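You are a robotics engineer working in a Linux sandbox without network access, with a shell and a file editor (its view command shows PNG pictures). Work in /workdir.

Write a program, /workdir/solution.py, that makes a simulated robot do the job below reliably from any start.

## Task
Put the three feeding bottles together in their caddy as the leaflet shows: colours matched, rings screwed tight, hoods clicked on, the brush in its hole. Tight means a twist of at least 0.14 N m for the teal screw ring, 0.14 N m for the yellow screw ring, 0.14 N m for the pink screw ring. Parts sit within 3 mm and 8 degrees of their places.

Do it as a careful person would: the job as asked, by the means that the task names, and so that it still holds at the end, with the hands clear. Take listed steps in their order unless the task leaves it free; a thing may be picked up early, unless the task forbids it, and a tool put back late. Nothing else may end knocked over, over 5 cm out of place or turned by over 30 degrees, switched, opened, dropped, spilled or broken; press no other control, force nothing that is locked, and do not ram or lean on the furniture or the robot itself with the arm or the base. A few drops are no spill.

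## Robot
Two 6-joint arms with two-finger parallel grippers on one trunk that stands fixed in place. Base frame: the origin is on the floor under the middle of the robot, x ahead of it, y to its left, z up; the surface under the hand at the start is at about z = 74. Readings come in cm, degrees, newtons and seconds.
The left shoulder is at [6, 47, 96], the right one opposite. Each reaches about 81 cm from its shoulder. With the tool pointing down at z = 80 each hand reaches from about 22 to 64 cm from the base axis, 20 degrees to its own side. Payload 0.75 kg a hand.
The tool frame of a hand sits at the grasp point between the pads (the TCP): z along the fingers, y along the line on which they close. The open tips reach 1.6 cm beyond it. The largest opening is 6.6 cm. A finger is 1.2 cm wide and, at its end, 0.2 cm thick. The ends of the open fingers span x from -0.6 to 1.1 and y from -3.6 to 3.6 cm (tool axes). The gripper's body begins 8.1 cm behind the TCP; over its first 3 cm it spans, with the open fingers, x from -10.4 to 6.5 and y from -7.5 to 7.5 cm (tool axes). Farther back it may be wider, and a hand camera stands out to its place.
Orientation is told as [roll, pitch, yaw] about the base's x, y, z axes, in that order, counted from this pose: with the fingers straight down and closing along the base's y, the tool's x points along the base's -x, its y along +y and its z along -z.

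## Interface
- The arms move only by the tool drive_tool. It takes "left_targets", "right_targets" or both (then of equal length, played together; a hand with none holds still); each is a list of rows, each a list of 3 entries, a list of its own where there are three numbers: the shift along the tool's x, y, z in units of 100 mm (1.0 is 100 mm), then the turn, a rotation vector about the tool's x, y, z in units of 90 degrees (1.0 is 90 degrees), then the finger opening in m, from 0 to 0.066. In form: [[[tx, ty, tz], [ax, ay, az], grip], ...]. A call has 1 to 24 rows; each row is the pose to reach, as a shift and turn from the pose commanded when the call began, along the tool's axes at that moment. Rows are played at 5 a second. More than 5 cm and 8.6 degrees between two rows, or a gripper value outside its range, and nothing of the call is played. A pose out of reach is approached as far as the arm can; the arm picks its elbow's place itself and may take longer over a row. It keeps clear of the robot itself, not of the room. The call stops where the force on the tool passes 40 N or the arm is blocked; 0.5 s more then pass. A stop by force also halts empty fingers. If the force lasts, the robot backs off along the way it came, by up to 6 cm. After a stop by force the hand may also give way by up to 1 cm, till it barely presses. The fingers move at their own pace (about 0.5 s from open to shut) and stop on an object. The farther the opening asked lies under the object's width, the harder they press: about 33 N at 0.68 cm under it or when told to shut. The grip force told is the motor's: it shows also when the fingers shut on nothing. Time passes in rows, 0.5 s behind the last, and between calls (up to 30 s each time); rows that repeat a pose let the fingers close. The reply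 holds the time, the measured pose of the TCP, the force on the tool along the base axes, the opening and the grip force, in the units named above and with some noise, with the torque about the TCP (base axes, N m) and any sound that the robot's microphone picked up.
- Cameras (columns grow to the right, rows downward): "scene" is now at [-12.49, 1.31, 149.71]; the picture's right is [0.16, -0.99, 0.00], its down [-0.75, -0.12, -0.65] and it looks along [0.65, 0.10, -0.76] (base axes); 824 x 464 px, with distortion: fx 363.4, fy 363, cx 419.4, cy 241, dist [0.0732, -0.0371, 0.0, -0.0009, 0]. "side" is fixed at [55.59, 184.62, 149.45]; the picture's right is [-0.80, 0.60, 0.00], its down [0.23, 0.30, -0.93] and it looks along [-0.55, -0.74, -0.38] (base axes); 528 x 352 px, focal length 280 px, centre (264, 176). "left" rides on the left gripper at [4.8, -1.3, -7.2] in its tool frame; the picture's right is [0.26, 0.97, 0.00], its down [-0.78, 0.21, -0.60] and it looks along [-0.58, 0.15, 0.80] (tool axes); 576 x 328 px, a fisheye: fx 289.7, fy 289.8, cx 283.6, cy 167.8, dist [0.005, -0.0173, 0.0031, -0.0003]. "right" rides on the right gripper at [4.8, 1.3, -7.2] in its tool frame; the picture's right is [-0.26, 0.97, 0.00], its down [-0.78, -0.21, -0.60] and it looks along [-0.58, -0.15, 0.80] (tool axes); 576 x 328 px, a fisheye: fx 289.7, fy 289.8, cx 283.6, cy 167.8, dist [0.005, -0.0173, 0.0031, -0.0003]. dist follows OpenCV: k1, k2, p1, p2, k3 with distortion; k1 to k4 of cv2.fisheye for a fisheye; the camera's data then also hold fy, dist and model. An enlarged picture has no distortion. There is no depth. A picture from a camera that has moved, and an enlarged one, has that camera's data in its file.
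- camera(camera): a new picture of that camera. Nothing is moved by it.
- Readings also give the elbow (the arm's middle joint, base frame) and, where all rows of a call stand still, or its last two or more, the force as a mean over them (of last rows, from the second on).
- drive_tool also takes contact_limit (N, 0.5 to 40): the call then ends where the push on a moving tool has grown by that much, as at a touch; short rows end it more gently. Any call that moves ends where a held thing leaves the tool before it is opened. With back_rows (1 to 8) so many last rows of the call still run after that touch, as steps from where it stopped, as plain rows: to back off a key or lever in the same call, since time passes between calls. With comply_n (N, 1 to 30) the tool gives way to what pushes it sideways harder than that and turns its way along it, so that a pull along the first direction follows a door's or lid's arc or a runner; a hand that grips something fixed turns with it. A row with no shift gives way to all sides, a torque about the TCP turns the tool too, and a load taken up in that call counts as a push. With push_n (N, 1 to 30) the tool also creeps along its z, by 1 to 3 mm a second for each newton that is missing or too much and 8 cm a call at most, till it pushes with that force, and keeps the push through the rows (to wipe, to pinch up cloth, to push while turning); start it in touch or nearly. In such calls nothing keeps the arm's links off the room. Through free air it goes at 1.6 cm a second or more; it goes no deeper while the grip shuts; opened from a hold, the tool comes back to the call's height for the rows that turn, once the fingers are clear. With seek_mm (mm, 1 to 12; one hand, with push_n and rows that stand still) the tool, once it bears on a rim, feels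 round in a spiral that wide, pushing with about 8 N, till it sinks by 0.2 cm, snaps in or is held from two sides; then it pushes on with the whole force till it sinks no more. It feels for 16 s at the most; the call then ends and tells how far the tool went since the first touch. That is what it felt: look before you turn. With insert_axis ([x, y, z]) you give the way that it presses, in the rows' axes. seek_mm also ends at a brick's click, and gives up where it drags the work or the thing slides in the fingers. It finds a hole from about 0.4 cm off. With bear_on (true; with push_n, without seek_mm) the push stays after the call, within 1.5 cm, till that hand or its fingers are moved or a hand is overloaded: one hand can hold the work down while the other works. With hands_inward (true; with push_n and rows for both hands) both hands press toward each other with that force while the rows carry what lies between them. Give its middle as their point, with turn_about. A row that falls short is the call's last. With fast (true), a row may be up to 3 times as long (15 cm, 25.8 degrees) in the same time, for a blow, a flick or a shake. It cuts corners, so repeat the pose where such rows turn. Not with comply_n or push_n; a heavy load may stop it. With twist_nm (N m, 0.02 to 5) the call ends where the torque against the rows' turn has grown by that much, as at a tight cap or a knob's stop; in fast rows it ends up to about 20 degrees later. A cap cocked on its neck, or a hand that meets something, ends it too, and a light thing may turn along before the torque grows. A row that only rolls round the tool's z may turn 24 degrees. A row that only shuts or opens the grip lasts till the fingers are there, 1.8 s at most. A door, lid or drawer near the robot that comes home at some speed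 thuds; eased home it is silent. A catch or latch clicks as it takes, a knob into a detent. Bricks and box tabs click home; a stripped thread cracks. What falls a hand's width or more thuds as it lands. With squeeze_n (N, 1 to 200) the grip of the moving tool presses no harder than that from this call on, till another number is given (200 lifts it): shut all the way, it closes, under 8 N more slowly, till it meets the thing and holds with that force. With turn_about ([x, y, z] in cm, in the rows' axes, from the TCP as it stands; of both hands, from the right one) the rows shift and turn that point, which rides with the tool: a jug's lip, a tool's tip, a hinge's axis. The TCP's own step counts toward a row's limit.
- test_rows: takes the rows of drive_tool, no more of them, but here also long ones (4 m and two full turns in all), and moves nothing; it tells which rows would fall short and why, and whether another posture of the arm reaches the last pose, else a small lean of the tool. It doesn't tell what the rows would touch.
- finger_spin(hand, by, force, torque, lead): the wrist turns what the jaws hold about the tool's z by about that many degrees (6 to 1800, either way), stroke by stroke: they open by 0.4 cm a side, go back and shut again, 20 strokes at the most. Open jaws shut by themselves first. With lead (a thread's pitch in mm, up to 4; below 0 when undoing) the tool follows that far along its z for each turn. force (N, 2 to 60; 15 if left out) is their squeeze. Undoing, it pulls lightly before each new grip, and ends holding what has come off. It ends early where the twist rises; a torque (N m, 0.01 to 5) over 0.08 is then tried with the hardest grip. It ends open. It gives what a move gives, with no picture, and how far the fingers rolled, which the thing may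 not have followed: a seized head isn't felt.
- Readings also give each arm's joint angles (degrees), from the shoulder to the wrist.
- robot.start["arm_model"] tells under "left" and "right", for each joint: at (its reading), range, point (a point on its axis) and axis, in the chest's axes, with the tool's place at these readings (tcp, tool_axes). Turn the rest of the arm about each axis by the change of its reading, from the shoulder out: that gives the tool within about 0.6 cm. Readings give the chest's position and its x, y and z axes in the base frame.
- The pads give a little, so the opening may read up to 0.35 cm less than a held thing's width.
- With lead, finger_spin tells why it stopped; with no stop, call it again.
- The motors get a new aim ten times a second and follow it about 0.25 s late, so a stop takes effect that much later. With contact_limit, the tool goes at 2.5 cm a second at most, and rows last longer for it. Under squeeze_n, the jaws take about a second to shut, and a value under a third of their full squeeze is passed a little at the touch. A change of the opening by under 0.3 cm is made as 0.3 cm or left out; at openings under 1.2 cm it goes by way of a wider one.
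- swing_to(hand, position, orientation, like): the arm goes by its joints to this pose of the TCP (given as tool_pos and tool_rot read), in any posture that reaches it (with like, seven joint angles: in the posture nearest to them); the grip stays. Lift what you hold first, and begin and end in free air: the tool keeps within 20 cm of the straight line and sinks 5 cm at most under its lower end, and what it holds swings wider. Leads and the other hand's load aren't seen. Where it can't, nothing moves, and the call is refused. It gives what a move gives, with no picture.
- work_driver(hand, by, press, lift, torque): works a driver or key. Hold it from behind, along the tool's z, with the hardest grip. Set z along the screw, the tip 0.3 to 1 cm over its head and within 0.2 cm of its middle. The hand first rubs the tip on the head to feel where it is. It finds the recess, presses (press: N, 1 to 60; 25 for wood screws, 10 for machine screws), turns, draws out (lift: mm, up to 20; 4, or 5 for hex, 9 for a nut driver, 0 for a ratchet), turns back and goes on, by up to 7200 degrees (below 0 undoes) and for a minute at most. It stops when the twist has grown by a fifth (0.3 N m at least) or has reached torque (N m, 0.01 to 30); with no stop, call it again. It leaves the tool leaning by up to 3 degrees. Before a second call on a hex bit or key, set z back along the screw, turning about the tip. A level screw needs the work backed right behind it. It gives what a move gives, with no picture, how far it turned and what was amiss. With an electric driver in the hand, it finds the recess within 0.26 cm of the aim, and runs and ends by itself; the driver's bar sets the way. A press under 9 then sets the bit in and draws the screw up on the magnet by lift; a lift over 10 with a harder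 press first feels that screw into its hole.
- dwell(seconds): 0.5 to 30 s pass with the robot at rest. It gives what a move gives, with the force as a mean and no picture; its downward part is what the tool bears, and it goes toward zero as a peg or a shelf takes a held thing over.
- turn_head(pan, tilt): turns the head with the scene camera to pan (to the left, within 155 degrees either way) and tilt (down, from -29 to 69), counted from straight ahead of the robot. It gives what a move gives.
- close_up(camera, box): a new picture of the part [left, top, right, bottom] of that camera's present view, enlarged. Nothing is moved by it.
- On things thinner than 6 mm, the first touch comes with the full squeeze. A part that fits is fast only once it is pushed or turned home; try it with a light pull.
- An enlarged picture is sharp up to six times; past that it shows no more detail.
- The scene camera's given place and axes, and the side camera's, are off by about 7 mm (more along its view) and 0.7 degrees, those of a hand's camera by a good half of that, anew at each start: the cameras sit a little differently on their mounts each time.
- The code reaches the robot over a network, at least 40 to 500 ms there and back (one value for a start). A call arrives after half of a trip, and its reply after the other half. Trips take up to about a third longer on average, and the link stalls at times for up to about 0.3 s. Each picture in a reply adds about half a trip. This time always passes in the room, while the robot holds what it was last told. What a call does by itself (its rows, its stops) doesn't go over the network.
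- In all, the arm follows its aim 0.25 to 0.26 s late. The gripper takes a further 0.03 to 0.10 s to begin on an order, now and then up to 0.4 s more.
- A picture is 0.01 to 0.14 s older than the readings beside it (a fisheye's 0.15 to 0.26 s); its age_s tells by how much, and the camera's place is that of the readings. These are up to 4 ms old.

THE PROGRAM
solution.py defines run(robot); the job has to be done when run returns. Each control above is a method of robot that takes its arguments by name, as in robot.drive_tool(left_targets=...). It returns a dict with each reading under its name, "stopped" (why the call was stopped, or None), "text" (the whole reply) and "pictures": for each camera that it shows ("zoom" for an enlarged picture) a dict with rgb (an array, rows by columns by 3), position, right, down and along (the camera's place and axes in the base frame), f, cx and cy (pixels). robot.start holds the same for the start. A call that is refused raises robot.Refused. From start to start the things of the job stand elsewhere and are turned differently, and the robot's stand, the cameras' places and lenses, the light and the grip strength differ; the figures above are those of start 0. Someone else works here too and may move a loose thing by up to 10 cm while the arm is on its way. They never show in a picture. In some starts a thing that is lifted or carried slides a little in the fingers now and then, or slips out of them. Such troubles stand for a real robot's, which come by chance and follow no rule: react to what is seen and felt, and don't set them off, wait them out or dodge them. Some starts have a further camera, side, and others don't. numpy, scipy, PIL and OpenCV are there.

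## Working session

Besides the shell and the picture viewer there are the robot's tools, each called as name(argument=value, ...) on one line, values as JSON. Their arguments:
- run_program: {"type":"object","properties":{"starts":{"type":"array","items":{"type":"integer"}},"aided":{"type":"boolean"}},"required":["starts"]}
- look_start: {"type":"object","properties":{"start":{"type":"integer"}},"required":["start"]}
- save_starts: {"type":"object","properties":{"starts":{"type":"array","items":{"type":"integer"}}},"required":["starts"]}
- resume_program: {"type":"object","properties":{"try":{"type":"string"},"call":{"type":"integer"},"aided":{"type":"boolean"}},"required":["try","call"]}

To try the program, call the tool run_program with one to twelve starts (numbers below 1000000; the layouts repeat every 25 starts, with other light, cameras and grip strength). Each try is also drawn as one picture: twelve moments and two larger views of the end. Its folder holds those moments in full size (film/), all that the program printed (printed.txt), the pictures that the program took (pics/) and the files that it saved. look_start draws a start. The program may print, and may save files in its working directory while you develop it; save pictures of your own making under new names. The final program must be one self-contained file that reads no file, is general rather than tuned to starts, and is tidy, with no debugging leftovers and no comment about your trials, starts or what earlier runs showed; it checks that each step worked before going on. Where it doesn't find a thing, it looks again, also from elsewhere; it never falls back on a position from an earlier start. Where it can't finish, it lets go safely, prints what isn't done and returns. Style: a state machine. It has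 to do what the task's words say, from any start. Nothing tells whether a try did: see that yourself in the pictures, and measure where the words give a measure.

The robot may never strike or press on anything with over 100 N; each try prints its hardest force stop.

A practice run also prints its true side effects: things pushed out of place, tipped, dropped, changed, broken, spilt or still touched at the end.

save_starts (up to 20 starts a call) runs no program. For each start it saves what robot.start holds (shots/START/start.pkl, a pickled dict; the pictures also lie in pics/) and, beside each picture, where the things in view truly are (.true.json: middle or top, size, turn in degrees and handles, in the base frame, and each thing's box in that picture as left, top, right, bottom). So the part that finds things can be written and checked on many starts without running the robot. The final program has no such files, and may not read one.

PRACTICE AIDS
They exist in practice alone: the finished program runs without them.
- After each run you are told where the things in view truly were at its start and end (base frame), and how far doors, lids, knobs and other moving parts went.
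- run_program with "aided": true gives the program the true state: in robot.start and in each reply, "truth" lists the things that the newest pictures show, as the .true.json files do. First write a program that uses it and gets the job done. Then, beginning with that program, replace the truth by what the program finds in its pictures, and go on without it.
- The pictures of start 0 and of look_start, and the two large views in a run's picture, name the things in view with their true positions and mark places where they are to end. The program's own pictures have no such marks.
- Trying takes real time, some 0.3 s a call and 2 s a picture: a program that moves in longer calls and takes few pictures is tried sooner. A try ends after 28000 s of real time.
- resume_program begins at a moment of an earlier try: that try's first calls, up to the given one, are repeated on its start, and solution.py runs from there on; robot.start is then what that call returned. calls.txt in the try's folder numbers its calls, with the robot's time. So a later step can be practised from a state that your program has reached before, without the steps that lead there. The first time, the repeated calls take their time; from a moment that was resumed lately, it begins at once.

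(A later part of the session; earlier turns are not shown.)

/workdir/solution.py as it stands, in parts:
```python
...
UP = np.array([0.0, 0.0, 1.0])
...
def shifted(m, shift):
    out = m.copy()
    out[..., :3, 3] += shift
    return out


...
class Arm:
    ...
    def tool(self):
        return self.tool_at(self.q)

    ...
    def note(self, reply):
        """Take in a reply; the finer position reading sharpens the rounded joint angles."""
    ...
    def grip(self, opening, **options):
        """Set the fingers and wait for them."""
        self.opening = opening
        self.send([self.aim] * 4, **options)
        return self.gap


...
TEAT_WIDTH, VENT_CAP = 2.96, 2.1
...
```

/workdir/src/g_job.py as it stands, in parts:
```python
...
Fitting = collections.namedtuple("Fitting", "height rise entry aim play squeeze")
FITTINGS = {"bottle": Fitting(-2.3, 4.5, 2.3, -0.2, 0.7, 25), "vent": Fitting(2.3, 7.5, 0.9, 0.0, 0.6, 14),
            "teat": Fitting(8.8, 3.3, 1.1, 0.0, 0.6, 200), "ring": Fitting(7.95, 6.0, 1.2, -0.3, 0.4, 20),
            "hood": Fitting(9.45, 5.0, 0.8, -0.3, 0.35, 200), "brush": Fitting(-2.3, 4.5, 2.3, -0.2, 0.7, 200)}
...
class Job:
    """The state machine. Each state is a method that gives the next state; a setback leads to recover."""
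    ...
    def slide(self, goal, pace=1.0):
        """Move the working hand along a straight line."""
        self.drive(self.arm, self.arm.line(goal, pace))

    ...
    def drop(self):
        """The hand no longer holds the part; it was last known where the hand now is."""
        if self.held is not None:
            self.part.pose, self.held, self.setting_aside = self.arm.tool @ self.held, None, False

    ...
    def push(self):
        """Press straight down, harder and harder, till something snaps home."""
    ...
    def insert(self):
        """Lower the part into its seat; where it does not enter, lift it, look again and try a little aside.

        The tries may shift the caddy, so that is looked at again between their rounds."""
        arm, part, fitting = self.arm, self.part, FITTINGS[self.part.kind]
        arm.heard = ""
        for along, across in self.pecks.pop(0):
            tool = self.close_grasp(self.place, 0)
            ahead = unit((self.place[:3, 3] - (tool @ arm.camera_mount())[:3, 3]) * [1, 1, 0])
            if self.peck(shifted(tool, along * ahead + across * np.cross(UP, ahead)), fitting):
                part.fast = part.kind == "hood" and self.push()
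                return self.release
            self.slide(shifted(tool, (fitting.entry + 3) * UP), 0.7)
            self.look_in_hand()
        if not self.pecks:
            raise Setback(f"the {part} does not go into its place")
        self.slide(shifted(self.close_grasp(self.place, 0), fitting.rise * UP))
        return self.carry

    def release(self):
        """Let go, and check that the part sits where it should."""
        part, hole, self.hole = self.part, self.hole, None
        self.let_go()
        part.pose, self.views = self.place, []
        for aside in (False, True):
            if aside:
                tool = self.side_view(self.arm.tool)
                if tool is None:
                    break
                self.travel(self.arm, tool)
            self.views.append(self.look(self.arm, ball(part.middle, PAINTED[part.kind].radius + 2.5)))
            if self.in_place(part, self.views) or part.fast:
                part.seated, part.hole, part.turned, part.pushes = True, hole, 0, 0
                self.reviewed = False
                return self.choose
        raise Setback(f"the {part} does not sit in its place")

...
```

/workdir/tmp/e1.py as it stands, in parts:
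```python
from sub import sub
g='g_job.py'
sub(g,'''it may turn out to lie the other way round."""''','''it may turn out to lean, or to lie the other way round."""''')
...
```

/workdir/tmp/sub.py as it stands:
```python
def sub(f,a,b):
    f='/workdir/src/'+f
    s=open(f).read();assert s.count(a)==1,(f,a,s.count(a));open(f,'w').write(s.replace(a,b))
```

```bash
cd /workdir/runs; for d in 030* 033* 036*; do grep -B7 "SETBACK there is no room" $d/notes.txt | cut -c1-190 | sed "s/^/${d:9} /" ; done | head -120
```

```text
124 [692 1225s] STATE choose teal ring
124 [692 1225s] move yellow ring right 25 0 5.16 hole None [39.27  8.82 75.07]
124 [692 1225s] STATE inspect yellow ring
124 [697 1239s] other way up 0.22 against 0.18
124 [697 1239s] follow yellow ring [ 43.16 -13.43  74.98] [-0.03  0.03  1.  ] moved [-0.05  0.07 -0.07] share 0.18 cover 0.75 sight 0.93
124 [701 1247s] follow yellow ring [ 42.91 -13.53  74.93] [0.06 0.02 1.  ] moved [-0.13 -0.11 -0.06] share 0.46 cover 0.87 sight 0.96
124 [701 1247s] STATE take yellow ring
124 [701 1247s] SETBACK there is no room for the right hand at the yellow ring
131 [1056 1996s] follow yellow hood [ 47.05 -39.52  74.09] [-0.04 -0.28  0.96] moved [ 0.14 -1.01 -0.21] share 0.62 cover 0.88 sight 1.00
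131 [1059 2001s] follow yellow hood [ 46.95 -39.02  74.14] [-0.01 -0.33  0.94] moved [-0.04  0.38  0.01] share 0.46 cover 0.79 sight 1.00
131 [1059 2001s] STATE take yellow hood
131 [1062 2005s] follow yellow hood [ 46.93 -39.02  74.15] [-0.01 -0.33  0.94] moved [-0.02  0.01  0.01] share 0.44 cover 0.82 sight 1.00
131 [1067 2012s] gripped 5.01 of 5.1 [-0.04 -0.13 -0.17]
131 [1070 2014s] in hand [1.03 0.03 1.92] [-0.28 -0.08 -0.96] moved [-0.28  0.03  0.05] 19.5 share 0.70 gap 5.01
131 [1070 2014s] STATE carry yellow hood
131 [1070 2014s] SETBACK there is no room for the right hand at the yellow hood
133 [483 835s] peck 0.3 miss 0 lag 0.56 [ 0.06 -0.03  0.86] [-1.7, 2.7, 4.1]
133 [486 838s] in hand [0.69 0.   2.17] [-0.42  0.06 -0.9 ] moved [-0.02  0.02 -0.02] 1.6 share 0.79 gap 2.62
133 [487 840s] line up [-0.05 -0.16 -0.14] 0.13577882962019316 0.2562684432635133
133 [488 842s] line up [0.09 0.1  0.1 ] -0.10399268315069321 0.4373837845047457
133 [489 844s] line up [ 0.01 -0.11 -0.13] 0.13497654642984003 0.13727035090050865
133 [490 846s] peck 0.3 miss 0 lag 0.46 [ 0.02 -0.19  0.76] [-6.7, 5.7, 5.1]
133 [493 849s] in hand [0.49 0.04 2.13] [-0.25  0.03 -0.97] moved [-0.2   0.03 -0.04] 10.9 share 0.82 gap 2.62
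133 [493 849s] SETBACK there is no room for the left hand at the tan teat
140 [96 180s] STATE survey 
140 [145 254s] lost []
140 [145 254s] STATE choose 
140 [145 254s] move teal ring right 40 0 5.16 hole None [37.21  2.98 75.1 ]
140 [145 254s] STATE inspect teal ring
140 [149 295s] other way up 0.43 against 0.73
140 [149 295s] follow teal ring [63.47 -4.79 75.06] [ 0.01 -0.02  1.  ] moved [ 0.15  0.19 -0.12] share 0.73 cover 0.97 sight 0.88
140 [149 295s] SETBACK there is no room for the right hand at the teal ring
141 [351 633s] STATE take purple vent
141 [354 636s] follow purple vent [56.85 20.14 75.48] [0.03 0.97 0.25] moved [-0.01  0.    0.02] share 0.90 cover 0.99 sight 1.00
141 [358 642s] gripped 1.97 of 2.1 [ 0.09 -0.06  0.07]
141 [361 645s] in hand [5.5  0.07 6.4 ] [-0.72 -0.01 -0.69] moved [0.08 0.07 0.14] 1.3 share 0.74 gap 1.97
141 [361 645s] STATE carry purple vent
141 [365 656s] caddy? 132 [0.08 0.01 0.13]
141 [368 661s] in hand [ 4.84 -0.01  7.03] [-0.62  0.   -0.79] moved [-0.66 -0.08  0.63] 8.0 share 0.91 gap 1.94
141 [368 661s] SETBACK there is no room for the left hand at the purple vent
143 [143 293s] lost []
143 [143 293s] STATE choose 
143 [143 293s] move purple vent left 110 15 4.0 hole None [38.94 16.51 75.41]
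143 [143 293s] STATE inspect purple vent
143 [146 330s] follow purple vent [59.54  5.78 74.46] [ 0.91 -0.24  0.35] moved [ 0.05 -0.08  0.08] share 0.27 cover 0.64 sight 0.87
143 [149 337s] follow purple vent [59.06  5.77 75.56] [ 0.96 -0.18  0.21] moved [-0.29  0.19  0.61] share 0.84 cover 0.98 sight 1.00
143 [149 337s] STATE take purple vent
143 [149 337s] SETBACK there is no room for the left hand at the purple vent
144 [496 1002s] STATE recover tan teat
144 [499 1011s] STATE search tan teat
144 [506 1027s] search tan teat True [30.78 42.64 76.71] lost []
144 [506 1027s] STATE choose tan teat
144 [506 1027s] move tan teat left 15 0 2.96 hole 1 [53.47 12.35 86.8 ]
144 [506 1027s] STATE inspect tan teat
144 [509 1033s] follow tan teat [31.24 42.64 74.63] [-0.5   0.01  0.87] moved [-0.55  0.02 -0.34] share 0.89 cover 0.96 sight 1.00
144 [509 1033s] SETBACK there is no room for the left hand at the tan teat
146 [197 435s] peck -0.2 miss 0 lag 0.14 [ 0.08 -0.    0.14] [-0.7, 0.8, 6.5]
146 [197 435s] STATE release teal bottle
146 [201 441s] in place? teal bottle [ 0.28 -0.13 -0.01] across 0.23 tilt 1.5 share 0.59 cover 0.98 sight 0.70
146 [201 441s] STATE choose teal bottle
146 [201 441s] move yellow bottle left 45 0 5.4 hole 1 [53.85  7.06 75.7 ]
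146 [201 441s] STATE inspect yellow bottle
146 [204 449s] follow yellow bottle [58.19 43.7  76.46] [-0.05  1.   -0.04] moved [ 0.06  0.11 -0.29] share 0.76 cover 0.90 sight 1.00
146 [204 449s] SETBACK there is no room for the left hand at the yellow bottle
148 [791 1383s] screwed [ inf 0.26]
148 [793 1384s] in place? yellow ring [-0.06 -0.01  0.12] across 0.05 tilt 0.5 share 0.82 cover 0.90 sight 0.74
148 [793 1384s] STATE choose yellow ring
148 [793 1384s] move pink ring right 55 0 5.16 hole 2 [58.9   3.75 85.95]
148 [793 1384s] STATE inspect pink ring
148 [798 1399s] other way up 0.35 against 0.55
148 [798 1399s] follow pink ring [ 51.55 -10.49  75.  ] [ 0.   -0.02  1.  ] moved [-0.08  0.1  -0.1 ] share 0.55 cover 0.78 sight 0.99
148 [798 1399s] SETBACK there is no room for the right hand at the pink ring
154 [552 1117s] in place? purple vent [ 0.01 -0.09  0.06] across 0.10 tilt 1.1 share 0.32 cover 0.91 sight 1.77
154 [552 1117s] STATE choose tan teat
154 [552 1117s] move tan teat right 85 -15 4.04 hole None [35.26 14.69 76.98]
154 [552 1117s] STATE inspect tan teat
154 [557 1159s] follow tan teat [45.93 -4.46 76.97] [ 0.25 -0.89 -0.37] moved [-0.15  0.17 -0.07] share 0.71 cover 0.98 sight 0.97
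154 [561 1170s] follow tan teat [46.24 -4.55 76.81] [ 0.25 -0.9  -0.37] moved [ 0.3  -0.1  -0.16] share 0.78 cover 0.94 sight 1.00
154 [561 1170s] STATE take tan teat
154 [561 1170s] SETBACK there is no room for the right hand at the tan teat
206 [994 1740s] follow yellow hood [ 47.13 -40.24  73.82] [-0.04 -0.09  1.  ] moved [ 0.26 -1.32 -0.39] share 0.59 cover 0.91 sight 0.99
206 [997 1746s] follow yellow hood [ 46.99 -38.78  74.36] [-0.04 -0.24  0.97] moved [-0.14  1.15  0.48] share 0.45 cover 0.92 sight 1.00
206 [997 1746s] STATE take yellow hood
206 [1000 1749s] follow yellow hood [ 47.   -38.76  74.36] [-0.04 -0.25  0.97] moved [-0.01 -0.   -0.01] share 0.43 cover 0.89 sight 1.00
206 [1006 1756s] gripped 5.01 of 5.1 [0.26 0.06 0.13]
206 [1009 1758s] in hand [0.75 0.09 2.55] [-0.36 -0.09 -0.93] moved [-0.33  0.09  0.27] 14.8 share 0.79 gap 5.01
206 [1009 1758s] STATE carry yellow hood
206 [1009 1758s] SETBACK there is no room for the right hand at the yellow hood
210 [216 440s] peck -0.2 miss 0 lag 0.25 [ 0.1  -0.11  0.25] [-2.1, 2.3, 7.5]
210 [216 440s] STATE release teal bottle
210 [220 446s] in place? teal bottle [ 0.18 -0.18  0.1 ] across 0.26 tilt 1.5 share 0.57 cover 0.97 sight 0.68
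210 [220 446s] STATE choose teal bottle
210 [220 446s] move yellow bottle left 45 0 5.4 hole 1 [53.77  1.24 75.7 ]
210 [220 446s] STATE inspect yellow bottle
210 [223 453s] follow yellow bottle [58.39 39.13 76.56] [ 0.09  0.99 -0.04] moved [ 0.06  0.07 -0.3 ] share 0.79 cover 0.96 sight 1.00
210 [223 453s] SETBACK there is no room for the left hand at the yellow bottle
211 [170 318s] in hand [ 3.64 -0.04  1.8 ] [-0.98  0.   -0.19] moved [ 0.05 -0.03 -0.18] 6.5 share 0.70 gap 0.67
211 [170 318s] STATE set_down purple vent
211 [175 326s] follow purple vent [41.62 20.02 75.44] [-0.53 -0.81  0.25] moved [-0.17  0.1  -0.26] share 0.88 cover 0.98 sight 1.00
211 [175 326s] STATE choose purple vent
211 [175 326s] move teal bottle left 45 0 5.4 hole 0 [58.76 10.59 75.81]
211 [175 326s] STATE inspect teal bottle
211 [179 335s] follow teal bottle [54.07 39.77 76.58] [-0.08  1.   -0.04] moved [ 0.11  0.06 -0.28] share 0.83 cover 0.97 sight 1.00
211 [179 335s] SETBACK there is no room for the left hand at the teal bottle
215 [425 756s] caddy? 106 [ 0.04 -0.01  0.17]
215 [428 759s] in hand [0.73 0.03 2.31] [-0.16 -0.02 -0.99] moved [-0.27  0.02  0.1 ] 17.6 share 0.78 gap 2.66
215 [431 763s] in hand [0.74 0.06 2.31] [-0.16 -0.03 -0.99] moved [0.   0.03 0.  ] 0.5 share 0.82 gap 2.66
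215 [431 763s] STATE insert tan teat
215 [432 765s] line up [-0.    0.03  0.03] -0.02651860534949435 0.1387885391868057
215 [433 767s] peck 0.3 miss 0 lag 0.55 [0.   0.02 0.85] [4.9, -3.8, -1.6]
215 [436 770s] in hand [0.7  0.05 2.32] [-0.13 -0.03 -0.99] moved [-0.03 -0.    0.01] 1.7 share 0.79 gap 2.66
215 [436 770s] SETBACK there is no room for the left hand at the tan teat
216 [353 723s] STATE take purple vent
216 [356 727s] follow purple vent [56.84 20.21 75.48] [0.03 0.97 0.26] moved [ 0.02  0.   -0.02] share 0.81 cover 0.98 sight 1.00
216 [360 734s] gripped 1.95 of 2.1 [ 0.24 -0.15  0.06]
216 [363 737s] in hand [ 5.51 -0.04  6.32] [-0.71  0.   -0.71] moved [ 0.15 -0.04  0.12] 0.2 share 0.77 gap 1.95
216 [363 737s] STATE carry purple vent
216 [367 749s] caddy? 128 [0.16 0.08 0.16]
216 [370 754s] in hand [3.79 0.85 7.6 ] [-0.46 -0.12 -0.88] moved [-1.72  0.88  1.28] 18.9 share 0.85 gap 1.99
216 [370 754s] SETBACK there is no room for the left hand at the purple vent
```

```bash
cd /workdir/tmp; export OMP_NUM_THREADS=1 OPENBLAS_NUM_THREADS=1; python3 - <<'E'
from sub import sub
sub('g_job.py','"teat": Fitting(8.8, 3.3, 1.1, 0.0, 0.6, 200)','"teat": Fitting(8.8, 3.3, 1.0, 0.3, 0.6, 200)')
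sub('g_job.py','''                part.fast = part.kind == "hood" and self.push()
                return self.release
''','''                part.fast = part.kind == "hood" and self.push()
                return self.loosen if part.kind == "teat" else self.release
''')
sub('g_job.py','''    def release(self):
''','''    def loosen(self):
        """A pinched teat may be too narrow to pass over the vent's cap: ease the fingers and follow it down."""
        self.drop()
        home = shifted(self.arm.tool, (self.place - self.part.pose)[2, 3] * UP)
        self.arm.grip(TEAT_WIDTH + 0.3)
        note("loosened", self.arm.gap)  # dev
        self.slide(home, 0.3)
        note("followed down", self.arm.tool[:3, 3] - home[:3, 3])  # dev
        return self.release

    def release(self):
''')
E
cat > ../src/x_teat.py <<'E'


CAP = 1700
_choose = Job.choose
def _till_rings(self):
    if all(part.done for part in self.scene.parts if part.kind in ("bottle", "vent", "teat")) and self.stage == "ring":
        return None
    return _choose(self)
Job.choose = _till_rings
E
cd ..; python3 build.py x_teat.py; grep -n "^STATES" solution.py; python3 -c "import ast;ast.parse(open('solution.py').read())"
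```

```text
2264:STATES=['begin', 'find_caddy', 'survey', 'choose', 'inspect', 'take', 'carry', 'set_down', 'insert', 'loosen', 'release', 'screw', 'press', 'review', 'recover', 'set_aside', 'search', 'finish', 'run']
```

run_program(starts=[217,214,212,144,146,148,222,228,210,211,142,145], aided=true)

```text
start 217: the program ran to its end; ended at 917 s after 485 calls; force stops 0; side effects: none; picture: runs/039_start217/film.png
truly, at the start (base frame, cm): teal feeding bottle middle [42.0, 43.4, 79.4], turned 174.0 degrees; vent tube middle [30.9, 29.0, 77.7], turned 1.0 degrees; bottle teat middle [30.3, 36.7, 76.7], turned 98.0 degrees; yellow feeding bottle middle [60.4, 38.4, 80.4], turned 83.0 degrees; vent tube middle [47.2, 31.5, 76.3], turned -113.0 degrees; bottle teat middle [33.1, -8.8, 77.0], turned 124.0 degrees; pink feeding bottle middle [38.7, 33.6, 80.4], turned 119.0 degrees; vent tube middle [56.1, 29.3, 76.3], turned 176.0 degrees; bottle teat middle [35.3, 0.1, 77.0], turned 20.0 degrees; teat brush middle [38.5, -8.0, 80.9], turned -90.0 degrees; teal screw ring middle [58.7, -28.6, 76.3], turned 129.0 degrees; teal teat hood middle [36.3, -36.8, 76.1], turned -103.0 degrees; yellow screw ring middle [37.0, 15.4, 76.3], turned -34.0 degrees; yellow teat hood middle [50.4, -29.5, 77.1], turned 26.0 degrees; pink screw ring middle [48.0, -18.0, 76.3], turned -90.0 degrees; pink teat hood middle [67.2, -22.6, 76.1], turned -89.0 degrees
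truly, at the end (base frame, cm): teal feeding bottle middle [53.7, 15.3, 81.1], turned -61.0 degrees; vent tube middle [53.6, 15.3, 84.0], turned 152.0 degrees; bottle teat middle [53.6, 15.3, 88.8], turned -121.0 degrees; yellow feeding bottle middle [53.6, 6.8, 81.1], turned 113.0 degrees; vent tube middle [53.5, -1.6, 84.0], turned 13.0 degrees; bottle teat middle [53.4, -1.7, 88.8], turned 114.0 degrees; pink feeding bottle middle [53.5, -1.6, 81.1], turned -66.0 degrees; vent tube middle [53.7, 6.9, 84.0], turned 81.0 degrees; bottle teat middle [53.6, 6.9, 88.8], turned 38.0 degrees; teat brush middle [38.5, -8.0, 80.9], turned -90.0 degrees; teal screw ring middle [58.7, -28.6, 76.3], turned 129.0 degrees; teal teat hood middle [36.3, -36.8, 76.1], turned -103.0 degrees; yellow screw ring middle [37.0, 15.4, 76.3], turned -34.0 degrees; yellow teat hood middle [50.4, -29.5, 77.1], turned 26.0 degrees; pink screw ring middle [48.0, -18.0, 76.3], turned -90.0 degrees; pink teat hood middle [67.2, -22.6, 76.1], turned -89.0 degrees
Setback: the purple vent is not where it was
calls 485 time 916 cpu 105 views 118 rss 331

start 214: the program ran to its end; ended at 1077 s after 593 calls; force stops 0; side effects: none; picture: runs/039_start214/film.png
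truly, at the start (base frame, cm): teal feeding bottle middle [48.3, 48.6, 79.4], turned -76.0 degrees; vent tube middle [43.8, 24.1, 76.3], turned 165.0 degrees; bottle teat middle [30.3, 30.3, 76.6], turned 151.0 degrees; yellow feeding bottle middle [71.9, 39.7, 76.7], turned -91.0 degrees; vent tube middle [30.2, 23.2, 77.7], turned 28.0 degrees; bottle teat middle [49.7, 38.4, 77.0], turned 95.0 degrees; pink feeding bottle middle [33.8, 39.3, 80.4], turned -25.0 degrees; vent tube middle [60.8, 29.9, 76.3], turned 142.0 degrees; bottle teat middle [29.8, -0.8, 76.5], turned 106.0 degrees; teat brush middle [38.5, -3.0, 80.9], turned -90.0 degrees; teal screw ring middle [59.5, -18.9, 76.3], turned -158.0 degrees; teal teat hood middle [56.0, -30.1, 76.1], turned 169.0 degrees; yellow screw ring middle [32.0, -19.3, 76.3], turned 180.0 degrees; yellow teat hood middle [43.2, -14.1, 77.1], turned 86.0 degrees; pink screw ring middle [45.6, -31.9, 75.3], turned 16.0 degrees; pink teat hood middle [68.1, -17.4, 76.1], turned -151.0 degrees
truly, at the end (base frame, cm): teal feeding bottle middle [53.7, 20.3, 81.1], turned 56.0 degrees; vent tube middle [53.6, 11.8, 84.0], turned 111.0 degrees; bottle teat middle [53.7, 11.9, 88.8], turned -63.0 degrees; yellow feeding bottle middle [53.6, 11.9, 81.1], turned -101.0 degrees; vent tube middle [53.6, 20.3, 84.0], turned -176.0 degrees; bottle teat middle [53.6, 20.3, 88.8], turned -121.0 degrees; pink feeding bottle middle [53.6, 3.3, 81.1], turned 156.0 degrees; vent tube middle [53.6, 3.3, 84.0], turned 180.0 degrees; bottle teat middle [53.6, 3.3, 88.8], turned -120.0 degrees; teat brush middle [38.5, -3.0, 80.9], turned -90.0 degrees; teal screw ring middle [59.5, -18.9, 76.3], turned -158.0 degrees; teal teat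 hood middle [56.0, -30.1, 76.1], turned 169.0 degrees; yellow screw ring middle [32.0, -19.3, 76.3], turned 180.0 degrees; yellow teat hood middle [43.2, -14.1, 77.1], turned 86.0 degrees; pink screw ring middle [45.6, -31.9, 75.3], turned 16.0 degrees; pink teat hood middle [68.1, -17.4, 76.1], turned -151.0 degrees
Setback: the left arm was stopped: stopped in row 10 (left hand): the held thing left the tool; the commanded pose is now the measured one
Setback: the tan teat is not in the hand
Setback: the tan teat is not in the hand
Setback: the left arm was stopped: stopped in row 2 (left hand): the held thing left the tool; the commanded pose is now the measured one
calls 593 time 1076 cpu 99 views 142 rss 269

start 212: the program ran to its end; ended at 1043 s after 497 calls; force stops 0; side effects: none; picture: runs/039_start212/film.png
truly, at the start (base frame, cm): teal feeding bottle middle [50.4, 28.9, 80.4], turned 25.0 degrees; vent tube middle [35.2, 35.9, 77.7], turned 74.0 degrees; bottle teat middle [42.4, 13.8, 77.0], turned -94.0 degrees; yellow feeding bottle middle [61.9, 26.1, 80.4], turned 72.0 degrees; vent tube middle [34.1, 19.6, 76.3], turned 52.0 degrees; bottle teat middle [30.0, 2.5, 76.6], turned -67.0 degrees; pink feeding bottle middle [37.9, 3.7, 80.4], turned 92.0 degrees; vent tube middle [64.5, 4.3, 75.8], turned -98.0 degrees; bottle teat middle [37.5, 29.8, 77.0], turned 86.0 degrees; teat brush middle [38.5, -13.0, 80.9], turned -90.0 degrees; teal screw ring middle [62.7, -24.2, 76.3], turned -117.0 degrees; teal teat hood middle [41.9, -41.6, 76.1], turned 98.0 degrees; yellow screw ring middle [37.9, -18.5, 76.3], turned 167.0 degrees; yellow teat hood middle [39.7, -33.8, 77.1], turned 159.0 degrees; pink screw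 ring middle [56.7, -39.6, 75.3], turned 59.0 degrees; pink teat hood middle [67.6, -32.2, 76.1], turned 80.0 degrees
truly, at the end (base frame, cm): teal feeding bottle middle [53.6, 10.2, 81.1], turned -116.0 degrees; vent tube middle [53.7, 10.3, 84.0], turned -98.0 degrees; bottle teat middle [53.7, 10.3, 88.8], turned 134.0 degrees; yellow feeding bottle middle [53.5, 1.8, 81.1], turned 20.0 degrees; vent tube middle [53.6, 1.8, 84.0], turned 110.0 degrees; bottle teat middle [53.6, 1.9, 88.8], turned 77.0 degrees; pink feeding bottle middle [53.6, -6.6, 81.1], turned 74.0 degrees; vent tube middle [53.6, -6.6, 84.0], turned 36.0 degrees; bottle teat middle [53.6, -6.6, 88.8], turned -149.0 degrees; teat brush middle [38.5, -13.0, 80.9], turned -90.0 degrees; teal screw ring middle [62.7, -24.2, 76.3], turned -117.0 degrees; teal teat hood middle [41.9, -41.6, 76.1], turned 98.0 degrees; yellow screw ring middle [37.9, -18.5, 76.3], turned 167.0 degrees; yellow teat hood middle [39.7, -33.8, 77.1], turned 159.0 degrees; pink screw ring middle [56.7, -39.6, 75.3], turned 59.0 degrees; pink teat hood middle [67.6, -32.2, 76.1], turned 80.0 degrees
Setback: the tan teat is not where it was
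calls 497 time 1042 cpu 95 views 125 rss 269

start 144: the program ran to its end; ended at 922 s after 454 calls; force stops 0; side effects: none; picture: runs/039_start144/film.png
truly, at the start (base frame, cm): teal feeding bottle middle [38.7, 49.1, 79.4], turned 71.0 degrees; vent tube middle [35.8, 34.1, 76.3], turned 160.0 degrees; bottle teat middle [38.6, 18.3, 77.0], turned -21.0 degrees; yellow feeding bottle middle [58.5, 41.0, 80.4], turned -90.0 degrees; vent tube middle [49.4, 48.5, 77.7], turned -56.0 degrees; bottle teat middle [30.3, 42.3, 76.6], turned -104.0 degrees; pink feeding bottle middle [49.9, 40.3, 80.4], turned -173.0 degrees; vent tube middle [65.3, 40.0, 77.7], turned -167.0 degrees; bottle teat middle [39.7, 2.4, 77.0], turned 29.0 degrees; teat brush middle [38.5, -3.0, 80.9], turned -90.0 degrees; teal screw ring middle [68.4, -17.2, 75.3], turned -63.0 degrees; teal teat hood middle [38.2, -24.3, 77.1], turned -176.0 degrees; yellow screw ring middle [48.7, -20.9, 76.3], turned 166.0 degrees; yellow teat hood middle [64.2, -29.4, 76.1], turned -17.0 degrees; pink screw ring middle [43.8, -5.0, 76.3], turned 102.0 degrees; pink teat hood middle [63.0, -6.2, 77.1], turned -77.0 degrees
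truly, at the end (base frame, cm): teal feeding bottle middle [53.7, 20.3, 81.1], turned -168.0 degrees; vent tube middle [53.5, 11.8, 84.0], turned 44.0 degrees; bottle teat middle [53.7, 20.3, 88.8], turned -167.0 degrees; yellow feeding bottle middle [53.5, 11.9, 81.1], turned 39.0 degrees; vent tube middle [53.7, 20.3, 84.0], turned 114.0 degrees; bottle teat middle [53.5, 11.8, 88.8], turned 42.0 degrees; pink feeding bottle middle [53.6, 3.3, 81.1], turned -1.0 degrees; vent tube middle [53.5, 3.2, 84.0], turned 154.0 degrees; bottle teat middle [53.5, 3.3, 88.8], turned 34.0 degrees; teat brush middle [38.5, -3.0, 80.9], turned -90.0 degrees; teal screw ring middle [68.4, -17.2, 75.3], turned -63.0 degrees; teal teat hood middle [38.2, -24.3, 77.1], turned -176.0 degrees; yellow screw ring middle [48.7, -20.9, 76.3], turned 166.0 degrees; yellow teat hood middle [64.2, -29.4, 76.1], turned -17.0 degrees; pink screw ring middle [43.8, -5.0, 76.3], turned 102.0 degrees; pink teat hood middle [63.0, -6.2, 77.1], turned -77.0 degrees
calls 454 time 922 cpu 96 views 114 rss 339

start 146: the program ran to its end; ended at 1040 s after 516 calls; force stops 0; side effects: none; picture: runs/039_start146/film.png
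truly, at the start (base frame, cm): teal feeding bottle middle [45.1, 33.5, 80.4], turned -173.0 degrees; vent tube middle [46.3, 44.7, 77.7], turned -42.0 degrees; bottle teat middle [42.4, 20.6, 77.0], turned 1.0 degrees; yellow feeding bottle middle [57.7, 48.7, 76.6], turned -177.0 degrees; vent tube middle [42.3, 11.2, 76.3], turned 93.0 degrees; bottle teat middle [30.4, 8.3, 76.7], turned -78.0 degrees; pink feeding bottle middle [35.0, 38.6, 80.4], turned -112.0 degrees; vent tube middle [65.8, 30.4, 77.7], turned -152.0 degrees; bottle teat middle [33.3, 25.5, 77.0], turned 99.0 degrees; teat brush middle [38.5, -8.0, 80.9], turned -90.0 degrees; teal screw ring middle [62.4, -9.6, 76.3], turned -114.0 degrees; teal teat hood middle [59.7, -35.9, 76.1], turned 61.0 degrees; yellow screw ring middle [49.0, -34.2, 75.3], turned 176.0 degrees; yellow teat hood middle [29.5, -27.7, 76.6], turned 37.0 degrees; pink screw ring middle [50.5, -16.7, 76.3], turned -94.0 degrees; pink teat hood middle [65.3, -22.2, 76.9], turned -119.0 degrees
truly, at the end (base frame, cm): teal feeding bottle middle [53.6, 15.2, 81.1], turned -25.0 degrees; vent tube middle [53.6, 15.3, 84.0], turned 137.0 degrees; bottle teat middle [53.6, 15.3, 88.8], turned 162.0 degrees; yellow feeding bottle middle [53.6, 6.8, 81.1], turned 174.0 degrees; vent tube middle [53.6, -1.7, 84.0], turned 14.0 degrees; bottle teat middle [53.6, 6.9, 88.8], turned 60.0 degrees; pink feeding bottle middle [53.5, -1.8, 81.1], turned 56.0 degrees; vent tube middle [53.7, 6.8, 84.0], turned -175.0 degrees; bottle teat middle [53.6, -1.7, 88.8], turned -150.0 degrees; teat brush middle [38.5, -8.0, 80.9], turned -90.0 degrees; teal screw ring middle [39.4, 2.1, 76.3], turned -156.0 degrees; teal teat hood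 middle [59.7, -35.9, 76.1], turned 61.0 degrees; yellow screw ring middle [49.0, -34.2, 75.3], turned 176.0 degrees; yellow teat hood middle [29.4, -27.7, 76.6], turned 37.0 degrees; pink screw ring middle [50.5, -16.7, 76.3], turned -94.0 degrees; pink teat hood middle [65.4, -22.2, 76.9], turned -119.0 degrees
calls 516 time 1040 cpu 93 views 125 rss 291

start 148: the program ran to its end; ended at 867 s after 491 calls; force stops 0; side effects: none; picture: runs/039_start148/film.png
truly, at the start (base frame, cm): teal feeding bottle middle [53.0, 41.0, 80.4], turned -90.0 degrees; vent tube middle [36.4, 33.9, 75.8], turned 157.0 degrees; bottle teat middle [43.6, 41.3, 77.0], turned -24.0 degrees; yellow feeding bottle middle [66.8, 45.4, 80.4], turned -162.0 degrees; vent tube middle [37.9, 45.8, 75.3], turned 43.0 degrees; bottle teat middle [35.3, 23.8, 76.7], turned -5.0 degrees; pink feeding bottle middle [57.4, 49.9, 79.4], turned -23.0 degrees; vent tube middle [63.6, 35.8, 76.3], turned 71.0 degrees; bottle teat middle [47.4, 5.0, 77.0], turned -122.0 degrees; teat brush middle [43.5, -3.0, 80.9], turned -90.0 degrees; teal screw ring middle [66.1, -11.5, 76.3], turned -33.0 degrees; teal teat hood middle [54.5, -23.4, 77.1], turned 143.0 degrees; yellow screw ring middle [46.3, -31.2, 75.3], turned -69.0 degrees; yellow teat hood middle [42.9, -12.0, 77.1], turned -82.0 degrees; pink screw ring middle [51.2, -11.0, 76.3], turned -67.0 degrees; pink teat hood middle [68.5, -23.2, 77.1], turned 63.0 degrees
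truly, at the end (base frame, cm): teal feeding bottle middle [58.6, 20.2, 81.1], turned 125.0 degrees; vent tube middle [58.5, 20.3, 84.0], turned 56.0 degrees; bottle teat middle [58.6, 11.8, 88.8], turned 159.0 degrees; yellow feeding bottle middle [58.6, 11.8, 81.1], turned -154.0 degrees; vent tube middle [58.5, 3.2, 84.0], turned -152.0 degrees; bottle teat middle [58.4, 20.3, 88.8], turned 147.0 degrees; pink feeding bottle middle [58.5, 3.2, 81.1], turned -123.0 degrees; vent tube middle [58.6, 11.8, 84.0], turned 43.0 degrees; bottle teat middle [58.5, 3.2, 88.8], turned -129.0 degrees; teat brush middle [43.5, -3.0, 80.9], turned -90.0 degrees; teal screw ring middle [66.1, -11.5, 76.3], turned -33.0 degrees; teal teat hood middle [54.5, -23.4, 77.1], turned 143.0 degrees; yellow screw ring middle [46.3, -31.2, 75.3], turned -69.0 degrees; yellow teat hood middle [42.9, -12.0, 77.1], turned -82.0 degrees; pink screw ring middle [51.2, -11.0, 76.3], turned -67.0 degrees; pink teat hood middle [68.5, -23.2, 77.1], turned 63.0 degrees
calls 491 time 867 cpu 88 views 121 rss 269

start 222: the program ran to its end; ended at 1014 s after 572 calls; force stops 0; side effects: none; picture: runs/039_start222/film.png
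truly, at the start (base frame, cm): teal feeding bottle middle [48.9, 28.8, 80.4], turned -10.0 degrees; vent tube middle [31.0, 6.9, 77.7], turned 33.0 degrees; bottle teat middle [38.5, 7.5, 77.0], turned -90.0 degrees; yellow feeding bottle middle [73.1, 26.4, 76.6], turned -86.0 degrees; vent tube middle [38.8, 15.6, 76.3], turned -67.0 degrees; bottle teat middle [40.3, 23.0, 77.0], turned 179.0 degrees; pink feeding bottle middle [36.8, 34.0, 79.4], turned 99.0 degrees; vent tube middle [61.6, -5.6, 76.3], turned -4.0 degrees; bottle teat middle [51.1, 18.8, 77.0], turned 63.0 degrees; teat brush middle [38.5, -18.0, 80.9], turned -90.0 degrees; teal screw ring middle [66.8, -39.7, 75.9], turned 24.0 degrees; teal teat hood middle [33.6, -33.5, 77.1], turned -83.0 degrees; yellow screw ring middle [42.3, -46.6, 75.3], turned -10.0 degrees; yellow teat hood middle [52.4, -37.2, 77.1], turned -177.0 degrees; pink screw ring middle [43.9, -29.6, 76.3], turned -7.0 degrees; pink teat hood middle [62.8, -23.9, 77.1], turned -13.0 degrees
truly, at the end (base frame, cm): teal feeding bottle middle [53.6, 5.2, 81.1], turned -160.0 degrees; vent tube middle [53.6, 5.3, 84.0], turned 49.0 degrees; bottle teat middle [53.5, -3.1, 88.8], turned -106.0 degrees; yellow feeding bottle middle [53.5, -3.1, 81.1], turned -30.0 degrees; vent tube middle [53.5, -3.1, 84.0], turned 114.0 degrees; bottle teat middle [53.6, -11.7, 88.8], turned -94.0 degrees; pink feeding bottle middle [53.6, -11.7, 81.1], turned -109.0 degrees; vent tube middle [53.6, -11.7, 84.0], turned 17.0 degrees; bottle teat middle [53.6, 5.3, 88.8], turned 148.0 degrees; teat brush middle [38.5, -18.0, 80.9], turned -90.0 degrees; teal screw ring middle [66.8, -39.7, 75.9], turned 24.0 degrees; teal teat hood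 middle [33.6, -33.5, 77.1], turned -83.0 degrees; yellow screw ring middle [42.3, -46.6, 75.3], turned -10.0 degrees; yellow teat hood middle [52.4, -37.2, 77.1], turned -177.0 degrees; pink screw ring middle [43.9, -29.6, 76.3], turned -7.0 degrees; pink teat hood middle [62.8, -23.9, 77.1], turned -13.0 degrees
Setback: the tan teat is not in the hand
calls 572 time 1014 cpu 138 views 139 rss 298

start 228: the program ran to its end; ended at 940 s after 493 calls; force stops 0; side effects: none; picture: runs/039_start228/film.png
truly, at the start (base frame, cm): teal feeding bottle middle [49.5, 44.0, 79.4], turned 25.0 degrees; vent tube middle [49.8, -0.4, 76.3], turned -174.0 degrees; bottle teat middle [48.9, 9.8, 77.0], turned 135.0 degrees; yellow feeding bottle middle [66.6, 49.2, 76.6], turned -179.0 degrees; vent tube middle [40.3, 43.3, 77.7], turned 120.0 degrees; bottle teat middle [34.9, 14.2, 76.5], turned 66.0 degrees; pink feeding bottle middle [37.6, 34.8, 80.4], turned -76.0 degrees; vent tube middle [59.7, 41.2, 77.7], turned -15.0 degrees; bottle teat middle [56.8, -17.4, 77.0], turned 11.0 degrees; teat brush middle [43.5, -8.0, 80.9], turned -90.0 degrees; teal screw ring middle [68.6, -10.2, 76.3], turned 82.0 degrees; teal teat hood middle [37.7, -33.0, 76.7], turned 162.0 degrees; yellow screw ring middle [45.5, -24.5, 76.3], turned -88.0 degrees; yellow teat hood middle [37.9, -23.0, 77.1], turned -43.0 degrees; pink screw ring middle [53.2, -35.7, 75.3], turned 25.0 degrees; pink teat hood middle [72.7, -30.8, 76.1], turned 168.0 degrees
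truly, at the end (base frame, cm): teal feeding bottle middle [58.7, 15.3, 81.1], turned 163.0 degrees; vent tube middle [58.6, -1.7, 84.0], turned 76.0 degrees; bottle teat middle [58.6, 6.8, 88.8], turned 136.0 degrees; yellow feeding bottle middle [58.6, 6.8, 81.1], turned 40.0 degrees; vent tube middle [58.6, 6.8, 84.0], turned -111.0 degrees; bottle teat middle [58.7, 15.3, 88.8], turned -157.0 degrees; pink feeding bottle middle [58.6, -1.7, 81.1], turned 87.0 degrees; vent tube middle [58.7, 15.3, 84.0], turned -41.0 degrees; bottle teat middle [58.6, -1.7, 88.8], turned -64.0 degrees; teat brush middle [43.5, -8.0, 80.9], turned -90.0 degrees; teal screw ring middle [68.6, -10.2, 76.3], turned 82.0 degrees; teal teat hood middle [37.7, -33.0, 76.7], turned 162.0 degrees; yellow screw ring middle [45.5, -24.5, 76.3], turned -87.0 degrees; yellow teat hood middle [37.9, -23.0, 77.1], turned -43.0 degrees; pink screw ring middle [53.2, -35.7, 75.3], turned 25.0 degrees; pink teat hood middle [72.7, -30.8, 76.1], turned 168.0 degrees
Setback: the tan teat is not in the hand
calls 493 time 940 cpu 76 views 122 rss 269

start 210: the program ran to its end; ended at 984 s after 516 calls; force stops 0; side effects: none; picture: runs/039_start210/film.png
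truly, at the start (base frame, cm): teal feeding bottle middle [43.2, 19.9, 80.4], turned -44.0 degrees; vent tube middle [33.1, -5.7, 75.7], turned -86.0 degrees; bottle teat middle [44.1, -9.6, 77.0], turned -9.0 degrees; yellow feeding bottle middle [58.2, 45.0, 76.7], turned -4.0 degrees; vent tube middle [48.9, 38.1, 77.7], turned -46.0 degrees; bottle teat middle [38.8, -26.0, 77.0], turned -171.0 degrees; pink feeding bottle middle [32.9, 33.1, 80.4], turned 115.0 degrees; vent tube middle [62.0, -1.1, 76.3], turned 35.0 degrees; bottle teat middle [30.0, 13.6, 76.6], turned 16.0 degrees; teat brush middle [38.5, -13.0, 80.9], turned -90.0 degrees; teal screw ring middle [66.3, -33.0, 75.9], turned -135.0 degrees; teal teat hood middle [45.0, -40.4, 76.1], turned -5.0 degrees; yellow screw ring middle [35.2, -39.8, 75.3], turned 32.0 degrees; yellow teat hood middle [29.3, -22.5, 76.6], turned -44.0 degrees; pink screw ring middle [55.3, -40.2, 75.3], turned -151.0 degrees; pink teat hood middle [57.3, -28.2, 77.1], turned 6.0 degrees
truly, at the end (base frame, cm): teal feeding bottle middle [53.7, 10.3, 81.1], turned 84.0 degrees; vent tube middle [53.6, 1.9, 84.0], turned 116.0 degrees; bottle teat middle [53.5, -6.8, 88.8], turned -144.0 degrees; yellow feeding bottle middle [53.6, 1.8, 81.1], turned -131.0 degrees; vent tube middle [53.7, 10.3, 84.0], turned -74.0 degrees; bottle teat middle [53.5, 1.8, 88.8], turned 43.0 degrees; pink feeding bottle middle [53.6, -6.7, 81.1], turned -138.0 degrees; vent tube middle [53.6, -6.8, 84.0], turned 52.0 degrees; bottle teat middle [53.7, 10.4, 88.8], turned 156.0 degrees; teat brush middle [38.5, -13.0, 80.9], turned -90.0 degrees; teal screw ring middle [66.3, -33.0, 75.9], turned -135.0 degrees; teal teat hood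 middle [45.0, -40.4, 76.1], turned -5.0 degrees; yellow screw ring middle [35.2, -39.8, 75.3], turned 32.0 degrees; yellow teat hood middle [29.3, -22.5, 76.5], turned -44.0 degrees; pink screw ring middle [55.3, -40.2, 75.3], turned -151.0 degrees; pink teat hood middle [57.3, -28.2, 77.1], turned 6.0 degrees
calls 516 time 984 cpu 137 views 125 rss 269

start 211: the program ran to its end; ended at 879 s after 519 calls; force stops 0; side effects: none; picture: runs/039_start211/film.png
truly, at the start (base frame, cm): teal feeding bottle middle [53.7, 44.8, 76.7], turned -175.0 degrees; vent tube middle [35.8, 28.6, 77.7], turned 83.0 degrees; bottle teat middle [43.1, 31.7, 77.0], turned -141.0 degrees; yellow feeding bottle middle [67.3, 28.2, 80.4], turned 88.0 degrees; vent tube middle [46.5, 12.8, 76.3], turned -169.0 degrees; bottle teat middle [54.2, -19.2, 77.0], turned -6.0 degrees; pink feeding bottle middle [44.9, 40.6, 79.4], turned -49.0 degrees; vent tube middle [68.1, 14.6, 76.3], turned -25.0 degrees; bottle teat middle [47.2, -1.3, 77.0], turned 5.0 degrees; teat brush middle [43.5, -13.0, 80.9], turned -90.0 degrees; teal screw ring middle [72.2, -34.8, 75.3], turned -167.0 degrees; teal teat hood middle [45.8, -30.5, 77.1], turned 115.0 degrees; yellow screw ring middle [50.2, -39.2, 75.3], turned 18.0 degrees; yellow teat hood middle [36.0, -37.1, 76.6], turned 158.0 degrees; pink screw ring middle [37.4, -14.4, 76.3], turned -150.0 degrees; pink teat hood middle [68.8, -19.0, 77.1], turned 87.0 degrees
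truly, at the end (base frame, cm): teal feeding bottle middle [58.5, 10.2, 81.1], turned 58.0 degrees; vent tube middle [58.6, 10.2, 84.0], turned -124.0 degrees; bottle teat middle [58.5, 10.2, 88.8], turned 5.0 degrees; yellow feeding bottle middle [58.5, 1.8, 81.1], turned 116.0 degrees; vent tube middle [58.6, -6.7, 84.0], turned 7.0 degrees; bottle teat middle [58.6, -6.7, 88.8], turned -89.0 degrees; pink feeding bottle middle [58.7, -6.6, 81.1], turned 142.0 degrees; vent tube middle [58.5, 1.8, 84.0], turned 15.0 degrees; bottle teat middle [58.5, 1.9, 88.8], turned 14.0 degrees; teat brush middle [43.5, -13.0, 80.9], turned -90.0 degrees; teal screw ring middle [72.2, -34.8, 75.3], turned -167.0 degrees; teal teat hood middle [45.8, -30.5, 77.1], turned 115.0 degrees; yellow screw ring middle [50.2, -39.2, 75.3], turned 18.0 degrees; yellow teat hood middle [35.9, -37.1, 76.6], turned 158.0 degrees; pink screw ring middle [37.4, -14.4, 76.3], turned -150.0 degrees; pink teat hood middle [68.8, -19.0, 77.1], turned 87.0 degrees
calls 519 time 879 cpu 121 views 128 rss 269

start 142: the program ran to its end; ended at 969 s after 491 calls; force stops 0; side effects: none; picture: runs/039_start142/film.png
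truly, at the start (base frame, cm): teal feeding bottle middle [42.0, 43.4, 79.4], turned 174.0 degrees; vent tube middle [30.9, 29.0, 77.7], turned 1.0 degrees; bottle teat middle [30.3, 36.7, 76.7], turned 98.0 degrees; yellow feeding bottle middle [60.4, 38.4, 80.4], turned 83.0 degrees; vent tube middle [47.2, 31.5, 76.3], turned -113.0 degrees; bottle teat middle [33.1, -8.8, 77.0], turned 124.0 degrees; pink feeding bottle middle [38.7, 33.6, 80.4], turned 119.0 degrees; vent tube middle [56.1, 29.3, 76.3], turned 176.0 degrees; bottle teat middle [35.3, 0.1, 77.0], turned 20.0 degrees; teat brush middle [38.5, -8.0, 80.9], turned -90.0 degrees; teal screw ring middle [58.7, -28.6, 76.3], turned 129.0 degrees; teal teat hood middle [36.3, -36.8, 76.1], turned -103.0 degrees; yellow screw ring middle [37.0, 15.4, 76.3], turned -34.0 degrees; yellow teat hood middle [50.4, -29.5, 77.1], turned 26.0 degrees; pink screw ring middle [48.0, -18.0, 76.3], turned -90.0 degrees; pink teat hood middle [67.2, -22.6, 76.1], turned -89.0 degrees
truly, at the end (base frame, cm): teal feeding bottle middle [53.7, 15.3, 81.1], turned -61.0 degrees; vent tube middle [53.7, 15.3, 84.0], turned 155.0 degrees; bottle teat middle [53.7, 15.3, 88.8], turned -115.0 degrees; yellow feeding bottle middle [53.5, 6.7, 81.1], turned 113.0 degrees; vent tube middle [53.5, 6.8, 84.0], turned 19.0 degrees; bottle teat middle [53.4, -1.7, 88.8], turned -2.0 degrees; pink feeding bottle middle [53.5, -1.7, 81.1], turned -67.0 degrees; vent tube middle [53.5, -1.7, 84.0], turned 78.0 degrees; bottle teat middle [53.5, 6.8, 88.8], turned 32.0 degrees; teat brush middle [38.5, -8.0, 80.9], turned -90.0 degrees; teal screw ring middle [58.7, -28.6, 76.3], turned 129.0 degrees; teal teat hood middle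 [36.3, -36.8, 76.1], turned -103.0 degrees; yellow screw ring middle [37.0, 15.4, 76.3], turned -34.0 degrees; yellow teat hood middle [50.4, -29.5, 77.1], turned 26.0 degrees; pink screw ring middle [48.0, -18.0, 76.3], turned -90.0 degrees; pink teat hood middle [67.2, -22.6, 76.1], turned -89.0 degrees
Setback: the purple vent is not where it was
Setback: the tan teat is not where it was
calls 491 time 969 cpu 93 views 122 rss 292

start 145: the program ran to its end; ended at 945 s after 505 calls; force stops 0; side effects: none; picture: runs/039_start145/film.png
truly, at the start (base frame, cm): teal feeding bottle middle [61.3, 40.5, 79.4], turned -150.0 degrees; vent tube middle [34.1, 38.7, 77.7], turned 168.0 degrees; bottle teat middle [50.0, 36.9, 76.6], turned -99.0 degrees; yellow feeding bottle middle [72.9, 29.1, 76.6], turned 86.0 degrees; vent tube middle [32.5, 29.9, 75.7], turned -119.0 degrees; bottle teat middle [29.8, -1.6, 76.5], turned -75.0 degrees; pink feeding bottle middle [33.0, 17.2, 80.4], turned 166.0 degrees; vent tube middle [62.7, -2.1, 76.3], turned -170.0 degrees; bottle teat middle [44.7, -20.5, 77.0], turned -92.0 degrees; teat brush middle [38.5, -13.0, 80.9], turned -90.0 degrees; teal screw ring middle [53.2, -23.1, 76.3], turned -54.0 degrees; teal teat hood middle [31.8, -38.4, 76.6], turned -125.0 degrees; yellow screw ring middle [37.5, -20.6, 76.3], turned 96.0 degrees; yellow teat hood middle [37.6, -8.1, 77.1], turned -91.0 degrees; pink screw ring middle [36.8, 5.7, 76.3], turned -121.0 degrees; pink teat hood middle [58.0, -38.2, 76.7], turned -40.0 degrees
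truly, at the end (base frame, cm): teal feeding bottle middle [53.6, 10.3, 81.1], turned -173.0 degrees; vent tube middle [53.6, 10.3, 84.0], turned -10.0 degrees; bottle teat middle [53.7, 10.2, 88.8], turned 131.0 degrees; yellow feeding bottle middle [53.6, 1.8, 81.1], turned 161.0 degrees; vent tube middle [53.6, 1.8, 84.0], turned 95.0 degrees; bottle teat middle [53.5, 1.9, 88.8], turned 66.0 degrees; pink feeding bottle middle [53.6, -6.7, 81.1], turned 140.0 degrees; vent tube middle [53.6, -6.7, 84.0], turned -164.0 degrees; bottle teat middle [53.6, -6.7, 88.8], turned 106.0 degrees; teat brush middle [38.5, -13.0, 80.9], turned -90.0 degrees; teal screw ring middle [53.2, -23.1, 76.3], turned -54.0 degrees; teal teat hood middle [31.8, -38.4, 76.6], turned -125.0 degrees; yellow screw ring middle [37.5, -20.6, 76.3], turned 96.0 degrees; yellow teat hood middle [37.6, -8.1, 77.1], turned -91.0 degrees; pink screw ring middle [36.8, 5.7, 76.3], turned -121.0 degrees; pink teat hood middle [58.0, -38.2, 76.7], turned -40.0 degrees
calls 505 time 944 cpu 136 views 125 rss 269
```

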